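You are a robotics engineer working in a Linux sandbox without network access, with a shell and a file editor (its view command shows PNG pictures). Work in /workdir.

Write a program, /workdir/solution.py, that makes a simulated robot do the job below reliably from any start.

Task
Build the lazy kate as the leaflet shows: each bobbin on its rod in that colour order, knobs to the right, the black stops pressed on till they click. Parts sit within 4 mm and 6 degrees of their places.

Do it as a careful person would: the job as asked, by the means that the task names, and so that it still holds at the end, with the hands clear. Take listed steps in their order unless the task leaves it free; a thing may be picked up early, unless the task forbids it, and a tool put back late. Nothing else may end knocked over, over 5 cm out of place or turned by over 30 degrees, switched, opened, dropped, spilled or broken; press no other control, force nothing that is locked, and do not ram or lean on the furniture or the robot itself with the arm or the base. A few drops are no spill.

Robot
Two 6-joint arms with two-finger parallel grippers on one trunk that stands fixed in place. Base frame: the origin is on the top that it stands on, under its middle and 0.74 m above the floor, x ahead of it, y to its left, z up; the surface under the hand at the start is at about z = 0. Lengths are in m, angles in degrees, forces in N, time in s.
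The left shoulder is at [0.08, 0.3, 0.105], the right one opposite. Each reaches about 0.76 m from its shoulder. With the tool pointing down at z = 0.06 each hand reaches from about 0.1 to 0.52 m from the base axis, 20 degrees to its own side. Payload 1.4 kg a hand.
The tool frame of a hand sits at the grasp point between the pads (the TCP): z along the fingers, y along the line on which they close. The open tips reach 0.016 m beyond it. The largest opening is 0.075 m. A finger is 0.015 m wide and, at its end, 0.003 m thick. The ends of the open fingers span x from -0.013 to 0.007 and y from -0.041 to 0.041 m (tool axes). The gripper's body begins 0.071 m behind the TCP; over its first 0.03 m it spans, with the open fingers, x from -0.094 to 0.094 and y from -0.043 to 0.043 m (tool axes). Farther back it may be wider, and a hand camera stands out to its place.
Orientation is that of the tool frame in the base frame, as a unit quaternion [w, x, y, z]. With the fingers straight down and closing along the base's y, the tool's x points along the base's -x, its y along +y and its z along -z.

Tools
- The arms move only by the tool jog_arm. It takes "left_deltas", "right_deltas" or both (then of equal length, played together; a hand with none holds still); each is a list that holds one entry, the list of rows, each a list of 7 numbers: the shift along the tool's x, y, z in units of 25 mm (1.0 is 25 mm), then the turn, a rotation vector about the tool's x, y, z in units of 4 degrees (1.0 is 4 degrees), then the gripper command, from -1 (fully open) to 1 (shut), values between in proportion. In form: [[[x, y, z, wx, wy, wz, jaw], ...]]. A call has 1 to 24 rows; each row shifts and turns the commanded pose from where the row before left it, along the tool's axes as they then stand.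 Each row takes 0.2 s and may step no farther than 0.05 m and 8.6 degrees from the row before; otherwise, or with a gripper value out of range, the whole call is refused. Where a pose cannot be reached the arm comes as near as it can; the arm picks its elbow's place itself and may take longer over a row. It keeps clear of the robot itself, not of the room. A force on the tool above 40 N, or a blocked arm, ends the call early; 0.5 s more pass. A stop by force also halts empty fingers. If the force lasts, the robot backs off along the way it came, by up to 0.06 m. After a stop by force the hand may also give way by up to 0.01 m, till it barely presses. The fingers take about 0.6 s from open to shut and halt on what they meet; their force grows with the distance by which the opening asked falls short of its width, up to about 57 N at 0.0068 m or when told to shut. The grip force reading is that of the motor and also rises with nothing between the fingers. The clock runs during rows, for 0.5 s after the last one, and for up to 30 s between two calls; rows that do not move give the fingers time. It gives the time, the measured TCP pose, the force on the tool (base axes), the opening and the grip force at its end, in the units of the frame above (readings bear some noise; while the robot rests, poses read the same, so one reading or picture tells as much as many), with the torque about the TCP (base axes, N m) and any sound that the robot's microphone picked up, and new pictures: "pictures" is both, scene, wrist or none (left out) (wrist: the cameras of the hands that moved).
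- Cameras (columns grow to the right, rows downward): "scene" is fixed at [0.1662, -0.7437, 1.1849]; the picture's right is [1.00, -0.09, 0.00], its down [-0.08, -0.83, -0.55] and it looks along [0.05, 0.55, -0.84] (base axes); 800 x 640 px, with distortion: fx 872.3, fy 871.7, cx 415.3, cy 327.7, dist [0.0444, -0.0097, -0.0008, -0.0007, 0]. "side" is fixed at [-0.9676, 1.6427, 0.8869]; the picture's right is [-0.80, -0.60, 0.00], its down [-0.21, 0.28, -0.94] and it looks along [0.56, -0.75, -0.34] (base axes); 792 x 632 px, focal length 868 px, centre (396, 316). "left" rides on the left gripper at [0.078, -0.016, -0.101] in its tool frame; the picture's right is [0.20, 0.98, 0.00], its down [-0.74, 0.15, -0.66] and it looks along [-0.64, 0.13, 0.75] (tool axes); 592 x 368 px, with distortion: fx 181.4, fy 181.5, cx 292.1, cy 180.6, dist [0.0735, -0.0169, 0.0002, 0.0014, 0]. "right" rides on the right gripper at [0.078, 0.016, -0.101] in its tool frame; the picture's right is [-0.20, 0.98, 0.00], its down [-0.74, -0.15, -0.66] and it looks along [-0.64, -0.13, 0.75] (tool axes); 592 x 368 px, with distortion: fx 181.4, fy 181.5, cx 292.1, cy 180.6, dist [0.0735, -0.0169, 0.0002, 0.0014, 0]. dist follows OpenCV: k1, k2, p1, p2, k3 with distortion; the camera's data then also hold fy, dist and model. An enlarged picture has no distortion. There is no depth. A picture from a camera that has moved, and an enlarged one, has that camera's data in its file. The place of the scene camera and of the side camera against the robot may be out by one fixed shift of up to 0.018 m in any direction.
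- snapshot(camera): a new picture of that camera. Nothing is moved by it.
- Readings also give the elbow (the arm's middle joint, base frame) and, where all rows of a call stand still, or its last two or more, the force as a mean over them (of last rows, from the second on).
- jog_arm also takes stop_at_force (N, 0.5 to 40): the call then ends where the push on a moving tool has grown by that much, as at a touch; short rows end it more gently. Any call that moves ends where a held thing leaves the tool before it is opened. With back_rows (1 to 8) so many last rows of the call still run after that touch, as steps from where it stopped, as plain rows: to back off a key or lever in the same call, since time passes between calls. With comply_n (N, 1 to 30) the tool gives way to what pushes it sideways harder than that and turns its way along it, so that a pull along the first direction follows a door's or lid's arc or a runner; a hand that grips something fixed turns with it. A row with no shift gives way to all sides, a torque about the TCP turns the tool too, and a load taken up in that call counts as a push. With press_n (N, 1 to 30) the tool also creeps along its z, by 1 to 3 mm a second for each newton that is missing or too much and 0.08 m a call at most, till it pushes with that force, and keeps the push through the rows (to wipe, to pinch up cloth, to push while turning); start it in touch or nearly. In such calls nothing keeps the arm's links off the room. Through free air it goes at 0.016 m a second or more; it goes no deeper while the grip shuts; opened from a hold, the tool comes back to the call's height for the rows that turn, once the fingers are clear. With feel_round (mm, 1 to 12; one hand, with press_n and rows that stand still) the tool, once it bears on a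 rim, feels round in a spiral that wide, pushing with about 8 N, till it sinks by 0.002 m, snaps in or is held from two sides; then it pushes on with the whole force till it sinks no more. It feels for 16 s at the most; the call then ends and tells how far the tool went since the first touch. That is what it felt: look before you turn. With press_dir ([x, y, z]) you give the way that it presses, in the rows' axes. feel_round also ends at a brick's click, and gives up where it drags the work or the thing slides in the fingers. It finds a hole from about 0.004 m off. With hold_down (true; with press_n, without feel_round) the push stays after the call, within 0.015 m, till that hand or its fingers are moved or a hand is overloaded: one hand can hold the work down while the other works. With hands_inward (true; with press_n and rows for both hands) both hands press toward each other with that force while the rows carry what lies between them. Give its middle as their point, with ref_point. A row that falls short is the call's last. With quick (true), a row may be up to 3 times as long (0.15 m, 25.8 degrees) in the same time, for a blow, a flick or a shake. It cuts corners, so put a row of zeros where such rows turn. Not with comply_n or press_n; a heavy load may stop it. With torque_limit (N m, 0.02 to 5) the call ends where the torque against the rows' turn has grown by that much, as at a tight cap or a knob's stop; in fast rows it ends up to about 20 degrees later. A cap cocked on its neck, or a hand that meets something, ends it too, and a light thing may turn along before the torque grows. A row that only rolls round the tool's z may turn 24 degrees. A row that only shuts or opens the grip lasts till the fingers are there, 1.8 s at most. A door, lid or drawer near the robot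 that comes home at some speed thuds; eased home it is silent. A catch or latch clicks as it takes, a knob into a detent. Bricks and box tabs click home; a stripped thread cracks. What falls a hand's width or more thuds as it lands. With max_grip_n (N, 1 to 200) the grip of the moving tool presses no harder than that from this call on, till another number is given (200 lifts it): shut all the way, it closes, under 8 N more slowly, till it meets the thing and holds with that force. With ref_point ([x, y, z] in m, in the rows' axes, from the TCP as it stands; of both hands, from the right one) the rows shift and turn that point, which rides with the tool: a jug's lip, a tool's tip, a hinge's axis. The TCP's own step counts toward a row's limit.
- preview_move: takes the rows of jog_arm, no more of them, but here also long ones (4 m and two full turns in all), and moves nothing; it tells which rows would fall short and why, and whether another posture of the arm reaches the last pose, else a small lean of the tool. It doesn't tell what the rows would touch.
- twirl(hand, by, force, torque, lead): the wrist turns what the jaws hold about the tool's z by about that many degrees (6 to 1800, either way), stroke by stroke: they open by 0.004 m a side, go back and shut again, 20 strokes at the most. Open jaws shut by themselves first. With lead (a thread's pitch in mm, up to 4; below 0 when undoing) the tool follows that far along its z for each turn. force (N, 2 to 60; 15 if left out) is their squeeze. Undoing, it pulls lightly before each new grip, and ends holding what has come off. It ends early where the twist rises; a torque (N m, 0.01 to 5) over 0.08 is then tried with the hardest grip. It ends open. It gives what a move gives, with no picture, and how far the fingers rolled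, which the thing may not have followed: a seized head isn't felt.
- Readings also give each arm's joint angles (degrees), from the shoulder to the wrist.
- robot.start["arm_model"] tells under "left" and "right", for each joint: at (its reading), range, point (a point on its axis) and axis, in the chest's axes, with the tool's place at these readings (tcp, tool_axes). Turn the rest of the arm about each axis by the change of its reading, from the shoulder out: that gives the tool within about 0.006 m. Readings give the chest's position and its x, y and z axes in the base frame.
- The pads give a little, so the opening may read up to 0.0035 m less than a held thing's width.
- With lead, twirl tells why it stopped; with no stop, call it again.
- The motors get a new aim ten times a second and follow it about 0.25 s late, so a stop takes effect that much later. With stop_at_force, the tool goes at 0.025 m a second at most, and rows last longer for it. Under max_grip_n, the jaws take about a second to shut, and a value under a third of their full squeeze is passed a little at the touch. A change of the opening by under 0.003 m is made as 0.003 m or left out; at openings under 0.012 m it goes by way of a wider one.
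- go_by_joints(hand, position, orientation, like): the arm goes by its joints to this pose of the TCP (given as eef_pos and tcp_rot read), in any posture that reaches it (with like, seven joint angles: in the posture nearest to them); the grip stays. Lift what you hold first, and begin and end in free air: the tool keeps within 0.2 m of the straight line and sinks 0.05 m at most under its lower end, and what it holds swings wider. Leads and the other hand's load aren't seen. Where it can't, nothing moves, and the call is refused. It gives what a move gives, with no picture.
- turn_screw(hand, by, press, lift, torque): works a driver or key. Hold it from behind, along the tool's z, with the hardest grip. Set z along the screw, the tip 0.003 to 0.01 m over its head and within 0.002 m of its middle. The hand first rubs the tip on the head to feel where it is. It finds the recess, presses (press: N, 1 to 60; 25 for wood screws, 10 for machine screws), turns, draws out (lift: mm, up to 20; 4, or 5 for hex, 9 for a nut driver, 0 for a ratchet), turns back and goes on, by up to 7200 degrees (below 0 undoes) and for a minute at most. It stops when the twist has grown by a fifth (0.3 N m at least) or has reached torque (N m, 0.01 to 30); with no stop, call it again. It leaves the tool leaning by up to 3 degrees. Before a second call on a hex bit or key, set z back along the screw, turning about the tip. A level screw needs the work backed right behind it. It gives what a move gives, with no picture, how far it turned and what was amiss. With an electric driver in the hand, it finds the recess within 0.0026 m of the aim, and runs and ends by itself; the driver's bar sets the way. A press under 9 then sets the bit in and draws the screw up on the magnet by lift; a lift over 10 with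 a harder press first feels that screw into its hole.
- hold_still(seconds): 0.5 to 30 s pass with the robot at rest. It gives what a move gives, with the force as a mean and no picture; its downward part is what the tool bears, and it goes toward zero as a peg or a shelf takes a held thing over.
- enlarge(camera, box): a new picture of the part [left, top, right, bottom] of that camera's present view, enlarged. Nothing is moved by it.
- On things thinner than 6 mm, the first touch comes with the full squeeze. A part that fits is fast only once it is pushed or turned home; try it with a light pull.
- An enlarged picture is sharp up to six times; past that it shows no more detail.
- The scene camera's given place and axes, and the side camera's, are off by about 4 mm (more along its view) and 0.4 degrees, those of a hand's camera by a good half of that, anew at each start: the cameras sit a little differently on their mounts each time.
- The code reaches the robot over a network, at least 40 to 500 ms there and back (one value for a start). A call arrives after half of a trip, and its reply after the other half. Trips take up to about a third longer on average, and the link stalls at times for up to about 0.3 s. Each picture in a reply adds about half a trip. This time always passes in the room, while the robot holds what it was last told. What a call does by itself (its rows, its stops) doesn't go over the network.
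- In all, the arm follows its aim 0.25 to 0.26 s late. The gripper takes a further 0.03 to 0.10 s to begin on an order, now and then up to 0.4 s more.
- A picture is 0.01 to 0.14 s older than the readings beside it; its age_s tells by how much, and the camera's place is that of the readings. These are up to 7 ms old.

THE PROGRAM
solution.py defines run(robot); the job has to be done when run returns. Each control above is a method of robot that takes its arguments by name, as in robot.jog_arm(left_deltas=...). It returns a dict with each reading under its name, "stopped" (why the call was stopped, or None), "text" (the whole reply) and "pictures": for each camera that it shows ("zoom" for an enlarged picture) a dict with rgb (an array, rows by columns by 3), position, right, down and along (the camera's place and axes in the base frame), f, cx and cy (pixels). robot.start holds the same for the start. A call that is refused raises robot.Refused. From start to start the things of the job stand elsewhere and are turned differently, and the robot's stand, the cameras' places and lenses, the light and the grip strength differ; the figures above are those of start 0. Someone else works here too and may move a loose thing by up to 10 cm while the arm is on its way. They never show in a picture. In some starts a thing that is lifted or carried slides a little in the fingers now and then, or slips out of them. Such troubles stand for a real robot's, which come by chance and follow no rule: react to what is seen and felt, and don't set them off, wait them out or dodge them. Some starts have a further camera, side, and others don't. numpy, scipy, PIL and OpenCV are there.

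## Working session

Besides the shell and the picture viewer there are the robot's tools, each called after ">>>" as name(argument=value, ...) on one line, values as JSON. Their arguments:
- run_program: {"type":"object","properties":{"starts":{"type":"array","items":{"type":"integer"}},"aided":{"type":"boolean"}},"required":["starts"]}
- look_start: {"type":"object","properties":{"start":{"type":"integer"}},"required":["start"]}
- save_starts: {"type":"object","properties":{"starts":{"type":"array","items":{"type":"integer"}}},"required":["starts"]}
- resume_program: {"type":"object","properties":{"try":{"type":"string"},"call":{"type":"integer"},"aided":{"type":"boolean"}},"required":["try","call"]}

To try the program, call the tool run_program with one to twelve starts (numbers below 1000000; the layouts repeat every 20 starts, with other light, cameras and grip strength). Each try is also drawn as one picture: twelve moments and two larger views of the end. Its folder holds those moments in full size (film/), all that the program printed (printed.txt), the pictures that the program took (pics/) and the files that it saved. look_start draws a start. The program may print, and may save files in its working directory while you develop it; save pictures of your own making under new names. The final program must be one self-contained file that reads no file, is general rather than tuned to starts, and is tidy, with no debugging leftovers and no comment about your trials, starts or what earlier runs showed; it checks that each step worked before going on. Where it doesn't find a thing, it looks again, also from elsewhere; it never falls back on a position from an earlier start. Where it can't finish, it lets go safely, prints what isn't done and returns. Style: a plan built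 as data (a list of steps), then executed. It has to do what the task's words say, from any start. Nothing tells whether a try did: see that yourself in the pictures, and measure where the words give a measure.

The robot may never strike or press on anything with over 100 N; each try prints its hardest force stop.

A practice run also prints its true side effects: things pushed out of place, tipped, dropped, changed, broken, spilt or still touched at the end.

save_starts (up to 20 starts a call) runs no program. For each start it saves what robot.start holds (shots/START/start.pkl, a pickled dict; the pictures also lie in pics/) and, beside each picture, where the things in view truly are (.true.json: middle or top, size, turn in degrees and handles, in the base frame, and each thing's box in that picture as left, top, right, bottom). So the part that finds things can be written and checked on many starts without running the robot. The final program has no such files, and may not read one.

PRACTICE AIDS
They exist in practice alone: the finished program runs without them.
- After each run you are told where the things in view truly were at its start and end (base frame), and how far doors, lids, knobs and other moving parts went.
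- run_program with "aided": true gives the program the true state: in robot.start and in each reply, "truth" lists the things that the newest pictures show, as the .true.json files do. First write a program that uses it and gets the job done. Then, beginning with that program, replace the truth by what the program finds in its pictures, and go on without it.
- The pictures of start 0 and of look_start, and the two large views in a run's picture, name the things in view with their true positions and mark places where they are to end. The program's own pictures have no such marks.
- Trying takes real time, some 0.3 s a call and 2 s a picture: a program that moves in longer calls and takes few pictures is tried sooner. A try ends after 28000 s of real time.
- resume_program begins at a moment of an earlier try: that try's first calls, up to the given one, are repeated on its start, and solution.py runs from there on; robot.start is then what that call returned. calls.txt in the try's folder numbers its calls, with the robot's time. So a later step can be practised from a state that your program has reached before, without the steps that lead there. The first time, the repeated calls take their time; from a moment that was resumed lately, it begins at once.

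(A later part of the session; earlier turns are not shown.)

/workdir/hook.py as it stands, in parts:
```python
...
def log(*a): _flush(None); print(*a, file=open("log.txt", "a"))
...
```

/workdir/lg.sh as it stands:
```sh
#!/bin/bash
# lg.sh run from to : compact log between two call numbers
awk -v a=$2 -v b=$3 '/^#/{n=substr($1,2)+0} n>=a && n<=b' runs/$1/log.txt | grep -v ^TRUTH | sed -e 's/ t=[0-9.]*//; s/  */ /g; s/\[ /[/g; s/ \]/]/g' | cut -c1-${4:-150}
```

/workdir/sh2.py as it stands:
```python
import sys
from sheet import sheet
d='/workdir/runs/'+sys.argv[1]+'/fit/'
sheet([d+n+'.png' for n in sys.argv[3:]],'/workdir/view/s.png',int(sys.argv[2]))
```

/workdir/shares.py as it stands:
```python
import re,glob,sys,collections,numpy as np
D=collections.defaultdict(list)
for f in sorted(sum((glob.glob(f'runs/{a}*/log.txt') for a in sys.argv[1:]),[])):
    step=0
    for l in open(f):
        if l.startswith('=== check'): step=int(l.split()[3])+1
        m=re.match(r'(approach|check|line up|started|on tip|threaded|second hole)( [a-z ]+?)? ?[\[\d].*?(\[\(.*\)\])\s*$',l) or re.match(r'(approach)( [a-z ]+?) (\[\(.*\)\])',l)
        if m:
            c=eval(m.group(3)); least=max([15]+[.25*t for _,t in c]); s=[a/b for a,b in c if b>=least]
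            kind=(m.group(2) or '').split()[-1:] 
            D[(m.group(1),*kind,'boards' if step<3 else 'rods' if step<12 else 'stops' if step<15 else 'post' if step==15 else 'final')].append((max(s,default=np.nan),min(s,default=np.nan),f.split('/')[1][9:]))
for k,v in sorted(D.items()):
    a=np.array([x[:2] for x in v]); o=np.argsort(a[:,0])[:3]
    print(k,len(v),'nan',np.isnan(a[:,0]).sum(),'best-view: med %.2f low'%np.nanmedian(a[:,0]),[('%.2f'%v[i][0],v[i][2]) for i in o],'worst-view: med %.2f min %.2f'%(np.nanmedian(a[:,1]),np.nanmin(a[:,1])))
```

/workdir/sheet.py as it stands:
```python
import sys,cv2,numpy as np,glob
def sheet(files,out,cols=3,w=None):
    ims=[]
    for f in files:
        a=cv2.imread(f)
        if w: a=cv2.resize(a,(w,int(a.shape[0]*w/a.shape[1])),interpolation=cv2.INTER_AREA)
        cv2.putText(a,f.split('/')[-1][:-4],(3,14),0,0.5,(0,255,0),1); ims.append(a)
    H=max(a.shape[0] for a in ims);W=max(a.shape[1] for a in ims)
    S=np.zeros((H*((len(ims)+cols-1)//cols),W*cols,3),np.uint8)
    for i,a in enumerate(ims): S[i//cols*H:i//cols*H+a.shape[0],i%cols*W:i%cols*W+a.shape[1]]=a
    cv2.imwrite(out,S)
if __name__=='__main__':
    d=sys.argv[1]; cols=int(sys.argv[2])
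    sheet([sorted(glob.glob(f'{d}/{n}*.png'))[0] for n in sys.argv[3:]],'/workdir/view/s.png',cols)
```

View /workdir/view/s.png

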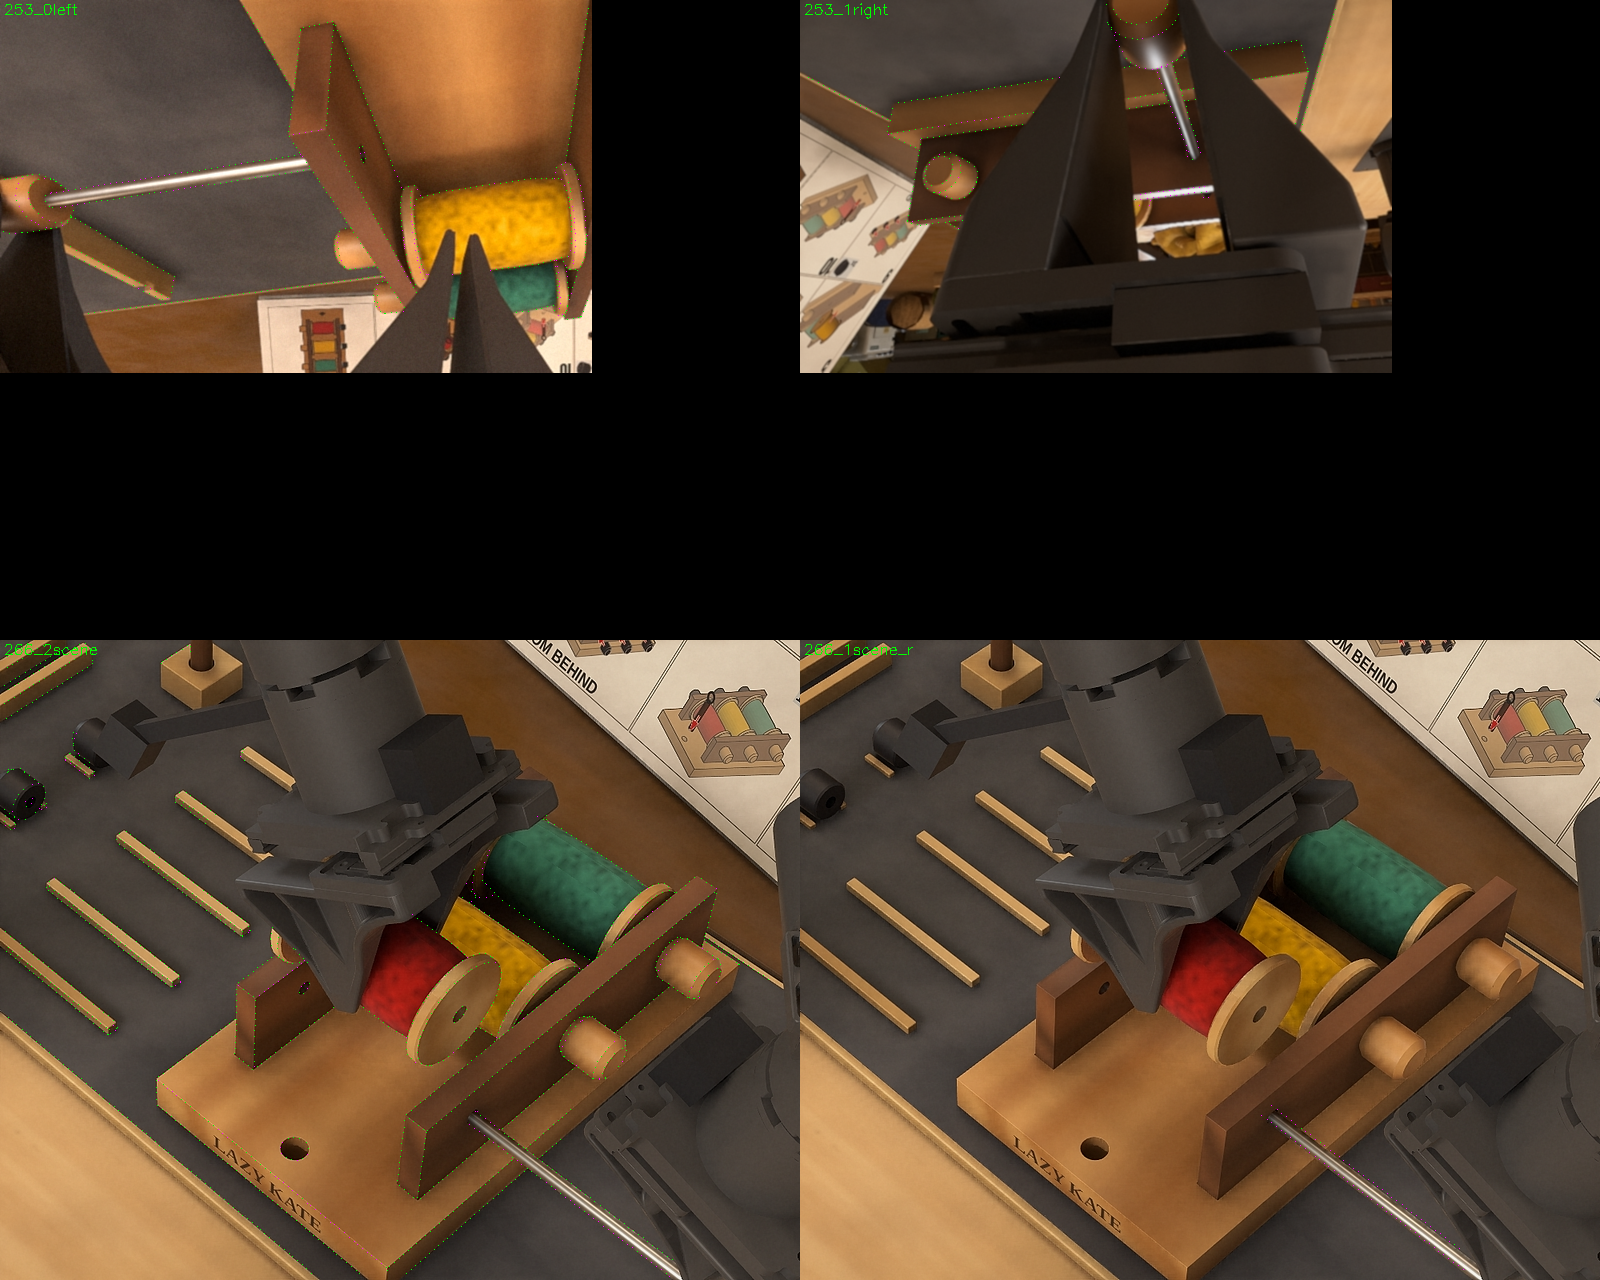

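```bash
cd /workdir && cat > misses.py <<'E'
import re,glob,sys,collections,numpy as np
np.set_printoptions(precision=1,suppress=True,linewidth=200)
D=collections.defaultdict(list)
for f in sorted(sum((glob.glob(f'runs/{a}*/log.txt') for a in sys.argv[1:]),[])):
    step=0
    for l in open(f):
        if l.startswith('=== check'): step=int(l.split()[3])+1
        m=re.match(r'check ([a-z ]+?) \[([^\]]*)\]',l)
        if m: D[(m.group(1).split()[-1],'boards' if step<3 else 'rods' if step<12 else 'stops' if step<15 else 'post' if step==15 else 'final')].append(np.array(m.group(2).split(),float))
for k,v in sorted(D.items()):
    a=np.array(v); print(k,len(v),'min',a.min(0),'max',a.max(0))
E
python3 misses.py 015; python3 shares.py 015; grep -h "^dipped" runs/015_*/log.txt | cut -c1-60 | paste - - - | head -30
```

```text
('base', 'final') 15 min [0. 0. 0. 0. 0. 0.] max [0. 0. 0. 0. 0. 0.]
('board', 'boards') 48 min [-0.4 -0.5 -0.4 -0.7  0.  -0.2] max [0.6 0.6 0.2 0.8 0.2 0.2]
('board', 'final') 30 min [-1.1 -0.2 -0.2 -0.9 -0.2 -0. ] max [0.2 0.3 0.1 0.1 0.1 0.1]
('bobbin', 'final') 45 min [-0.8 -1.2 -2.8 -0.4  0.  -0.6] max [ 0.6  1.9 -1.9  0.1  0.   0.7]
('bobbin', 'rods') 72 min [-1.4 -1.2 -2.2 -1.1 -0.  -0.5] max [ 1.   4.7  0.7  0.5 -0.   0.5]
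('post', 'final') 15 min [-0.2 -0.6 -0.7 -1.4  0.  -2.3] max [0.6 0.3 1.  3.8 5.1 1.5]
('post', 'post') 22 min [-0.4 -0.9 -1.5 -2.3 -1.  -2.4] max [0.6 0.8 1.9 1.2 1.  1.6]
('rod', 'final') 45 min [-1.2 -2.4 -0.7 -0.7  0.  -0.6] max [ 0.6  0.3 -0.3  0.6  0.   0.6]
('rod', 'rods') 38 min [-1.  -1.3 -1.3 -1.1 -0.  -0.5] max [ 1.3  3.2  1.5  0.5 -0.   0.6]
('rod', 'stops') 33 min [-1.2 -2.9 -1.  -1.6  0.  -0.9] max [ 0.8 -0.   0.9  0.5  0.   0.5]
('stop', 'final') 45 min [-0.7  0.2 -1.1 -1.3  0.  -0.6] max [ 0.7  3.3 -0.6  0.6  0.   0.4]
('stop', 'stops') 33 min [-0.8 -0.3 -1.4 -1.1 -0.  -0.7] max [ 0.5  3.2 -0.5  0.4 -0.   0.4]
('approach', 'board', 'boards') 24 nan 0 best-view: med 0.85 low [('0.79', '34'), ('0.83', '108'), ('0.83', '107')] worst-view: med 0.83 min 0.76
('approach', 'bobbin', 'rods') 36 nan 0 best-view: med 0.87 low [('0.75', '109'), ('0.77', '109'), ('0.78', '109')] worst-view: med 0.84 min 0.73
('approach', 'post', 'post') 11 nan 0 best-view: med 0.86 low [('0.75', '107'), ('0.77', '109'), ('0.79', '34')] worst-view: med 0.82 min 0.73
('approach', 'rod', 'rods') 34 nan 0 best-view: med 0.92 low [('0.86', '109'), ('0.87', '109'), ('0.87', '105')] worst-view: med 0.86 min 0.77
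('approach', 'rod', 'stops') 33 nan 0 best-view: med 0.89 low [('0.79', '103'), ('0.80', '103'), ('0.81', '106')] worst-view: med 0.84 min 0.68
('approach', 'stop', 'stops') 33 nan 0 best-view: med 0.83 low [('0.74', '74'), ('0.75', '34'), ('0.76', '104')] worst-view: med 0.82 min 0.67
('check', 'base', 'final') 15 nan 0 best-view: med 0.94 low [('0.91', '105'), ('0.92', '34'), ('0.92', '74')] worst-view: med 0.85 min 0.73
('check', 'board', 'boards') 48 nan 0 best-view: med 0.88 low [('0.69', '108'), ('0.74', '74'), ('0.74', '105')] worst-view: med 0.50 min 0.39
('check', 'board', 'final') 30 nan 0 best-view: med 0.94 low [('0.80', '103'), ('0.83', '107'), ('0.83', '61')] worst-view: med 0.81 min 0.37
('check', 'bobbin', 'final') 45 nan 0 best-view: med 0.89 low [('0.68', '108'), ('0.78', '103'), ('0.78', '108')] worst-view: med 0.75 min 0.00
('check', 'bobbin', 'rods') 72 nan 0 best-view: med 0.89 low [('0.59', '106'), ('0.67', '106'), ('0.68', '104')] worst-view: med 0.72 min 0.10
('check', 'post', 'final') 15 nan 4 best-view: med 0.68 low [('0.02', '34'), ('0.03', '34'), ('0.03', '34')] worst-view: med 0.68 min 0.02
('check', 'post', 'post') 22 nan 0 best-view: med 0.69 low [('0.39', '102'), ('0.41', '34'), ('0.51', '74')] worst-view: med 0.52 min 0.24
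('check', 'rod', 'final') 45 nan 0 best-view: med 0.87 low [('0.76', '104'), ('0.77', '102'), ('0.78', '104')] worst-view: med 0.80 min 0.52
('check', 'rod', 'rods') 38 nan 0 best-view: med 0.78 low [('0.50', '34'), ('0.52', '34'), ('0.56', '106')] worst-view: med 0.78 min 0.50
('check', 'rod', 'stops') 33 nan 0 best-view: med 0.88 low [('0.76', '106'), ('0.80', '103'), ('0.80', '104')] worst-view: med 0.88 min 0.76
('check', 'stop', 'final') 45 nan 0 best-view: med 0.88 low [('0.69', '107'), ('0.74', '34'), ('0.75', '34')] worst-view: med 0.74 min 0.53
('check', 'stop', 'stops') 33 nan 0 best-view: med 0.83 low [('0.70', '106'), ('0.72', '74'), ('0.74', '102')] worst-view: med 0.83 min 0.70
('line up', 'board', 'boards') 34 nan 0 best-view: med 0.89 low [('0.71', '104'), ('0.77', '108'), ('0.80', '101')] worst-view: med 0.60 min 0.48
('line up', 'bobbin', 'rods') 93 nan 0 best-view: med 0.84 low [('0.51', '106'), ('0.57', '108'), ('0.57', '102')] worst-view: med 0.66 min 0.00
('line up', 'post', 'post') 25 nan 0 best-view: med 0.65 low [('0.45', '102'), ('0.48', '102'), ('0.51', '102')] worst-view: med 0.44 min 0.29
('line up', 'rod', 'rods') 98 nan 0 best-view: med 0.85 low [('0.67', '109'), ('0.68', '109'), ('0.69', '109')] worst-view: med 0.81 min 0.58
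('line up', 'stop', 'stops') 40 nan 0 best-view: med 0.83 low [('0.62', '34'), ('0.72', '105'), ('0.73', '102')] worst-view: med 0.83 min 0.62
('on tip', 'stops') 33 nan 0 best-view: med 0.73 low [('0.55', '34'), ('0.59', '102'), ('0.61', '106')] worst-view: med 0.73 min 0.55
('second hole', 'rods') 34 nan 0 best-view: med 0.77 low [('0.70', '61'), ('0.70', '106'), ('0.73', '109')] worst-view: med 0.77 min 0.70
('started', 'rods') 43 nan 0 best-view: med 0.84 low [('0.69', '109'), ('0.70', '109'), ('0.71', '102')] worst-view: med 0.81 min 0.59
('threaded', 'rods') 34 nan 0 best-view: med 0.83 low [('0.74', '109'), ('0.74', '103'), ('0.74', '34')] worst-view: med 0.80 min 0.53
dipped 8.887336345731597 [ 0.6  0.  13.5 -0.5 -6.1  0. ]	dipped 7.974541043549165 [ 0.8 -0.7 14.3  0.3 -6.  -0. ]	dipped 6.260005093472123 [ 2.9  0.4 16.  -0.9 -6.   0.5]
dipped 8.87991006217232 [ 2.6  0.4 14.7 -0.6 -6.8  0.4]	dipped [ 0.3  0.6 10.1  0.2  0.1  0.1]	dipped 8.246698656550517 [ 1.9 -0.2 14.1 -0.2 -6.   0.1]
dipped 6.419622647516934 [ 1.6  0.3 15.9 -0.1 -6.   0.2]	dipped [-0.1  2.5 14.4  0.2  0.1  0. ]	dipped [-0.8 -0.2  9.2 -0.   0.1  0.1]
dipped 5.847980063721917 [ 2.5  0.1 16.9 -0.8 -6.3  0.1]	dipped 8.072030491425108 [ 1.4  0.1 14.8 -0.5 -6.4  0.1]	dipped [-1.7  1.5 13.7  0.1  0.2  0. ]
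dipped [-1.5  2.  14.2 -0.2 -0.2  0. ]	dipped [-0.7 -0.3  8.7 -0.2  0.1 -0.4]	dipped 8.017877699955653 [ 3.3  0.4 14.9 -1.4 -6.4  0. ]
dipped 8.337700044451548 [ 2.1  0.3 15.  -1.1 -6.6  0.2]	dipped [ 0.2  0.3 10.4 -0.1 -0.1  0. ]	dipped 6.098175879765998 [ 3.1 -0.3 16.8 -0.1 -6.4  0. ]
dipped 7.009927141817041 [ 1.6 -0.4 15.6  0.4 -6.2  0.5]	dipped [-0.1  0.3  8.2 -0.2  0.1 -0. ]	dipped 5.979944295027176 [ 2.8 -0.5 16.6 -0.5 -6.2 -0. ]
dipped 7.064488605626492 [ 2.9  0.6 15.6 -1.7 -6.2  0. ]	dipped [-1.1 -0.2  9.6 -0.1  0.1  0.1]	dipped 7.180535845469853 [ 2.2 -0.5 15.   0.6 -5.9  0.6]
dipped 8.288284483073781 [ 2.8 -0.5 14.7  0.4 -6.4  0.3]	dipped [-0.2 -0.3 10.6 -0.1 -0.2  0.3]	dipped 6.685363630559241 [ 2.  -0.4 16.5 -0.5 -6.5  0.1]
dipped 7.162118782028685 [ 2.2  0.2 15.3 -0.9 -6.1  0. ]	dipped [-0.4  1.2  8.6  0.1  0.3  0.3]	dipped 6.872099939885931 [ 2.   0.4 15.9 -0.5 -6.3  0.3]
dipped 5.7784032439526145 [ 2.9  0.2 17.6 -1.3 -6.7  0. ]	dipped [ 0.   0.2 10.6 -0.2  0.   0. ]	dipped 6.577833962650233 [ 0.2 -0.5 16.3 -0.4 -6.3 -0.1]
dipped 7.9682456707627685 [ 0.8  0.4 14.7 -0.9 -6.3  0.1]	dipped [-0.3 -1.  13.4 -0.3  0.  -0. ]	dipped [ 0.3  0.7  8.5  0.1 -0.  -0.1]
dipped 0.3147062911125893 [ 3.3 -2.3 16.4 -1.1 -2.7 -0.2]	dipped 5.80868449618732 [ 1.4 -0.  16.9 -0.2 -6.3  0.1]	dipped 5.717504933999839 [ 1.4  0.  16.4 -0.9 -5.9 -0.2]
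dipped [-0.5  0.6  9.8  0.  -0.1  0.2]		
```

```bash
cd /workdir && cp -r src src_v15 && python3 - <<'E'
import re,glob,numpy as np
rows=[]
for f in sorted(glob.glob('runs/015_*/log.txt')):
    for l in open(f):
        m=re.match(r'#(\d+) fit .*? bas:([\d/,]+)',l)
        if m:
            c=[tuple(map(int,p.split('/'))) for p in m.group(2).split(',')]
            least=max([15]+[.25*t for _,t in c]); s=[a/b for a,b in c if b>=least]
            if s: rows.append((round(max(s),2),round(min(s),2),f.split('/')[1],m.group(1),c))
rows.sort(); print(len(rows)); [print(r) for r in rows[:14]]
E
grep -h "^kit" runs/015_*/log.txt; grep -h -m1 "fit" runs/015_*/log.txt | cut -c1-200
```

```text
1044
(0.46, 0.41, '015_start103', '334', [(46, 100), (55, 135)])
(0.49, 0.49, '015_start105', '0', [(50, 103)])
(0.59, 0.5, '015_start103', '334', [(58, 99), (67, 135)])
(0.59, 0.59, '015_start107', '0', [(48, 82)])
(0.6, 0.55, '015_start74', '40', [(101, 183), (101, 168)])
(0.6, 0.57, '015_start74', '25', [(106, 187), (101, 167)])
(0.61, 0.59, '015_start106', '331', [(56, 92), (79, 135)])
(0.62, 0.62, '015_start106', '295', [(61, 99), (98, 158)])
(0.62, 0.62, '015_start34', '0', [(74, 119)])
(0.69, 0.69, '015_start104', '169', [(18, 26)])
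(0.69, 0.69, '015_start105', '347', [(34, 49)])
(0.69, 0.69, '015_start34', '15', [(34, 49)])
(0.71, 0.71, '015_start104', '237', [(25, 35), (4, 4)])
(0.71, 0.71, '015_start105', '141', [(17, 24), (0, 2)])
kit scene [[(402, 444)], [(172, 225)], [(54, 65)], [(53, 63)], [(57, 70)]]
kit scene [[(397, 408)], [(76, 97)], [(44, 56)], [(50, 56)], [(32, 54)]]
kit scene [[(337, 388)], [(128, 156)], [(43, 52)], [(53, 56)], [(43, 52)]]
kit scene [[(345, 377)], [(179, 216)], [(49, 59)], [(56, 63)], [(51, 57)]]
kit scene [[(362, 392)], [(50, 103)], [(50, 61)], [(38, 49)], [(57, 64)]]
kit scene [[(381, 404)], [(71, 93)], [(44, 54)], [(50, 54)], [(48, 53)]]
kit scene [[(444, 464)], [(48, 82)], [(28, 34)], [(5, 5)], [(16, 20)]]
kit scene [[(385, 402)], [(152, 159)], [(50, 59)], [(54, 58)], [(47, 52)]]
kit scene [[(358, 408)], [(196, 233)], [(54, 63)], [(58, 64)], [(47, 61)]]
kit scene [[(442, 481)], [(74, 119)], [(48, 62)], [(47, 59)], [(58, 67)]]
kit scene [[(418, 448)], [(135, 166)], [(40, 54)], [(48, 55)], [(39, 55)]]
kit scene [[(448, 498)], [(111, 156)], [(54, 63)], [(48, 60)], [(53, 68)]]
#0 fit 1.1s surprise 3.3 bas:172/225 rigboa:36/75 lefboa:34/55 farsto:11/17 midsto:10/17 pos:15/25
#0 fit 0.9s surprise 1.9 bas:76/97 redbob:32/54
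#0 fit 0.9s surprise 1.8 bas:128/156
#0 fit 1.3s surprise 1.7 bas:179/216
#0 fit 0.9s surprise 3.0 bas:50/103 rigboa:39/65 lefboa:34/50
#0 fit 1.1s surprise 1.8 bas:71/93
#0 fit 0.9s surprise 1.5 bas:48/82 farsto:11/16
#0 fit 0.9s surprise 1.6 bas:152/159
#0 fit 1.4s surprise 1.5 bas:196/233
#0 fit 1.3s surprise 3.2 bas:74/119
#0 fit 1.2s surprise 2.2 bas:135/166
#0 fit 1.3s surprise 3.6 bas:111/156 rigboa:33/73 lefboa:44/68 pos:16/24
```

```bash
cd /workdir && ./lg.sh 015_start103 322 348 230; ls runs/015_start103/fit | grep ^334
```

```text
#322 | l4 at [344.7 32.7 71.9] off [-4.6 32.3 -19.2 8.3 2.7 4.3] F [3.2 8.7 0.6] w 20.2 | r4 at [344.2 -113. 69.8] off [-3.2 -17.9 -16.2 -7. 1.2 -1.5] F [-3.3 -10. -1.6] w 20.2
#323 | l4 at [344.2 31.6 72.4] off [-5.9 41.4 -26.7 11. 3.5 5.8] F [3. 12.6 0.7] w 20.2 | r4 at [344.3 -112.5 70.2] off [-3.5 -23.8 -21.9 -9.4 1.4 -2.] F [1.9 -13.2 -1.1] w 20.2
#324 | l4 at [344.5 29.9 73.2] off [-5.9 49.4 -34.2 13.4 4.5 7.1] F [-2.6 20.3 -4.] w 20.2 | r4 at [344.8 -111.7 71.5] off [-3.2 -29.1 -26.8 -11.6 1.8 -2.5] F [-4. -17.2 -2.9] w 20.2 <heard: snap>
#325 | l7 at [344.5 34.1 70.6] off [0.2 2.4 1. 0. -0.3 0.1] F [1.6 -1. 0.2] w 20.2 | r7 at [343.6 -115.4 69.8] off [-1.3 0.7 0.8 0.1 -0.2 0.] F [0.3 -1.8 0.5] w 20.2
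#326 | l2 at [344.8 34.5 70.5] off [0.5 2.8 0.9 -0.1 -0.2 0.] F [-0.2 0.3 1.1] w 34.2
#327 | l4 at [339.4 34.7 100.] off [0.1 0.8 0.1 -0.2 -0.1 -0.4] F [0.4 0.5 -2.6] w 34.2
#328 | r2 at [344.1 -115.9 68.9] off [-0.8 0.2 -0.2 -0.3 -0.1 0.] F [-2.9 -0.3 -0.5] w 34.2
#329 | r3 at [344. -116.4 96.6] off [-0.1 -0.5 -2.2 0. 0. -0.1] F [0.4 -0.2 -1.1] w 34.2
#331 fit 1.4s surprise 4.3 bas:175/182,89/143 rigboa:47/62,137/165 lefboa:151/168,0/15 teabob:61/86,65/133 yelbob:86/98,102/196 redbob:2/3,102/154 farrod:36/42 midrod:4/11,24/36 nearod:25/37 farsto:87/105
check far stop [0.1 1.8 -0.8 -0.5 0. -0.1] [(87, 105), (0, 0)]
check far rod [-0.4 -0.8 -0.4 -0.3 0. -0.4] [(0, 0), (36, 42)]
=== checkpoint 331 12 press the far stop on real=1870
#332 | r5 at [289.8 -116.9 96.7] off [-1. -1.3 -0.4 -0.3 -0.4 0.2] F [0.7 -0.1 1.7] w 37.1
#334 fit 1.6s surprise 4.6 bas:58/99,67/135 rigboa:82/112,141/175 lefboa:12/17,18/35 teabob:32/81,64/142 yelbob:46/80,81/149 redbob:81/100,134/180 farrod:29/34,49/64 midrod:17/24,35/44 nearod:13/20,25/38
#334 fit 0.4s surprise 1.2 bas:46/100,55/135
#334 fit 0.2s surprise 0.1 midrod:17/23,33/44
approach middle rod [(17, 24), (35, 44)]
#335 | r5 at [279.8 -116.5 69.4] off [-0.3 -0.7 -0.3 -0.5 -0.1 0.3] F [0.7 -0.7 1.3] w 37.1
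#336 | r2 at [279.8 -116.3 69.2] off [-0.3 -0.5 -0.5 -0.3 -0.1 0.2] F [0.5 0.3 1.] w 20.5
#337 | l15 at [224.3 231.7 59.5] off [-0.9 3.2 1.1 0.3 0.2 0.] F [0.3 -0.7 1.8] w 34.2
#339 fit 1.3s surprise 3.1 bas:53/56,38/38 lefboa:16/20
approach middle stop [(28, 33), (112, 133)]
#340 | l5 at [223.2 231.5 31.6] off [-2. 2.3 2.2 -0.1 0.2 -0.2] F [-0.7 -0.8 1.] w 34.2
#341 | l1 at [225.4 229.4 28.9] off [-1.4 2. 1.9 -0.2 0.2 -0.4] F [-0.6 1.5 1.4] w 34.2
#342 | l2 at [224.3 229.7 28.2] off [-2.5 2.2 1.2 -0.2 0.4 -0.] F [1.4 1.2 2.3] w 20.2
#343 | l4 at [223.1 231. 54.2] off [-1.1 1.2 0.1 -0.1 -0.1 0.4] F [0.2 -1.3 -1.7] w 20.2
#344 fit 1.1s surprise 1.8 bas:144/157 lefboa:47/52 yelbob:12/17 farsto:11/16 midsto:88/90
#345 | l10 at [274.2 71. 69.1] off [-4. 2.7 -0. 0.1 0.4 -0.3] F [-1.7 1.8 -1.4] w 20.2
#347 fit 1.5s surprise 3.1 bas:125/138,248/266 rigboa:8/10,19/27 lefboa:57/63,156/168 teabob:6/7,17/20 yelbob:13/14,36/39 redbob:16/20,37/60 farsto:26/28,73/83 midsto:24/29,85/91
#348 | l4 at [275.1 52.4 69.9] off [-3.1 2.1 0.4 0.1 0.3 -0.1] F [-2.1 2.9 -1.2] w 20.2
334_0right.png
334_0right_r.png
334_1right.png
334_1right_r.png
```

```bash
cd /workdir && python3 sh2.py 015_start103 2 331_0left 331_1right 334_0right 334_1right
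```

```text
(no output)
```

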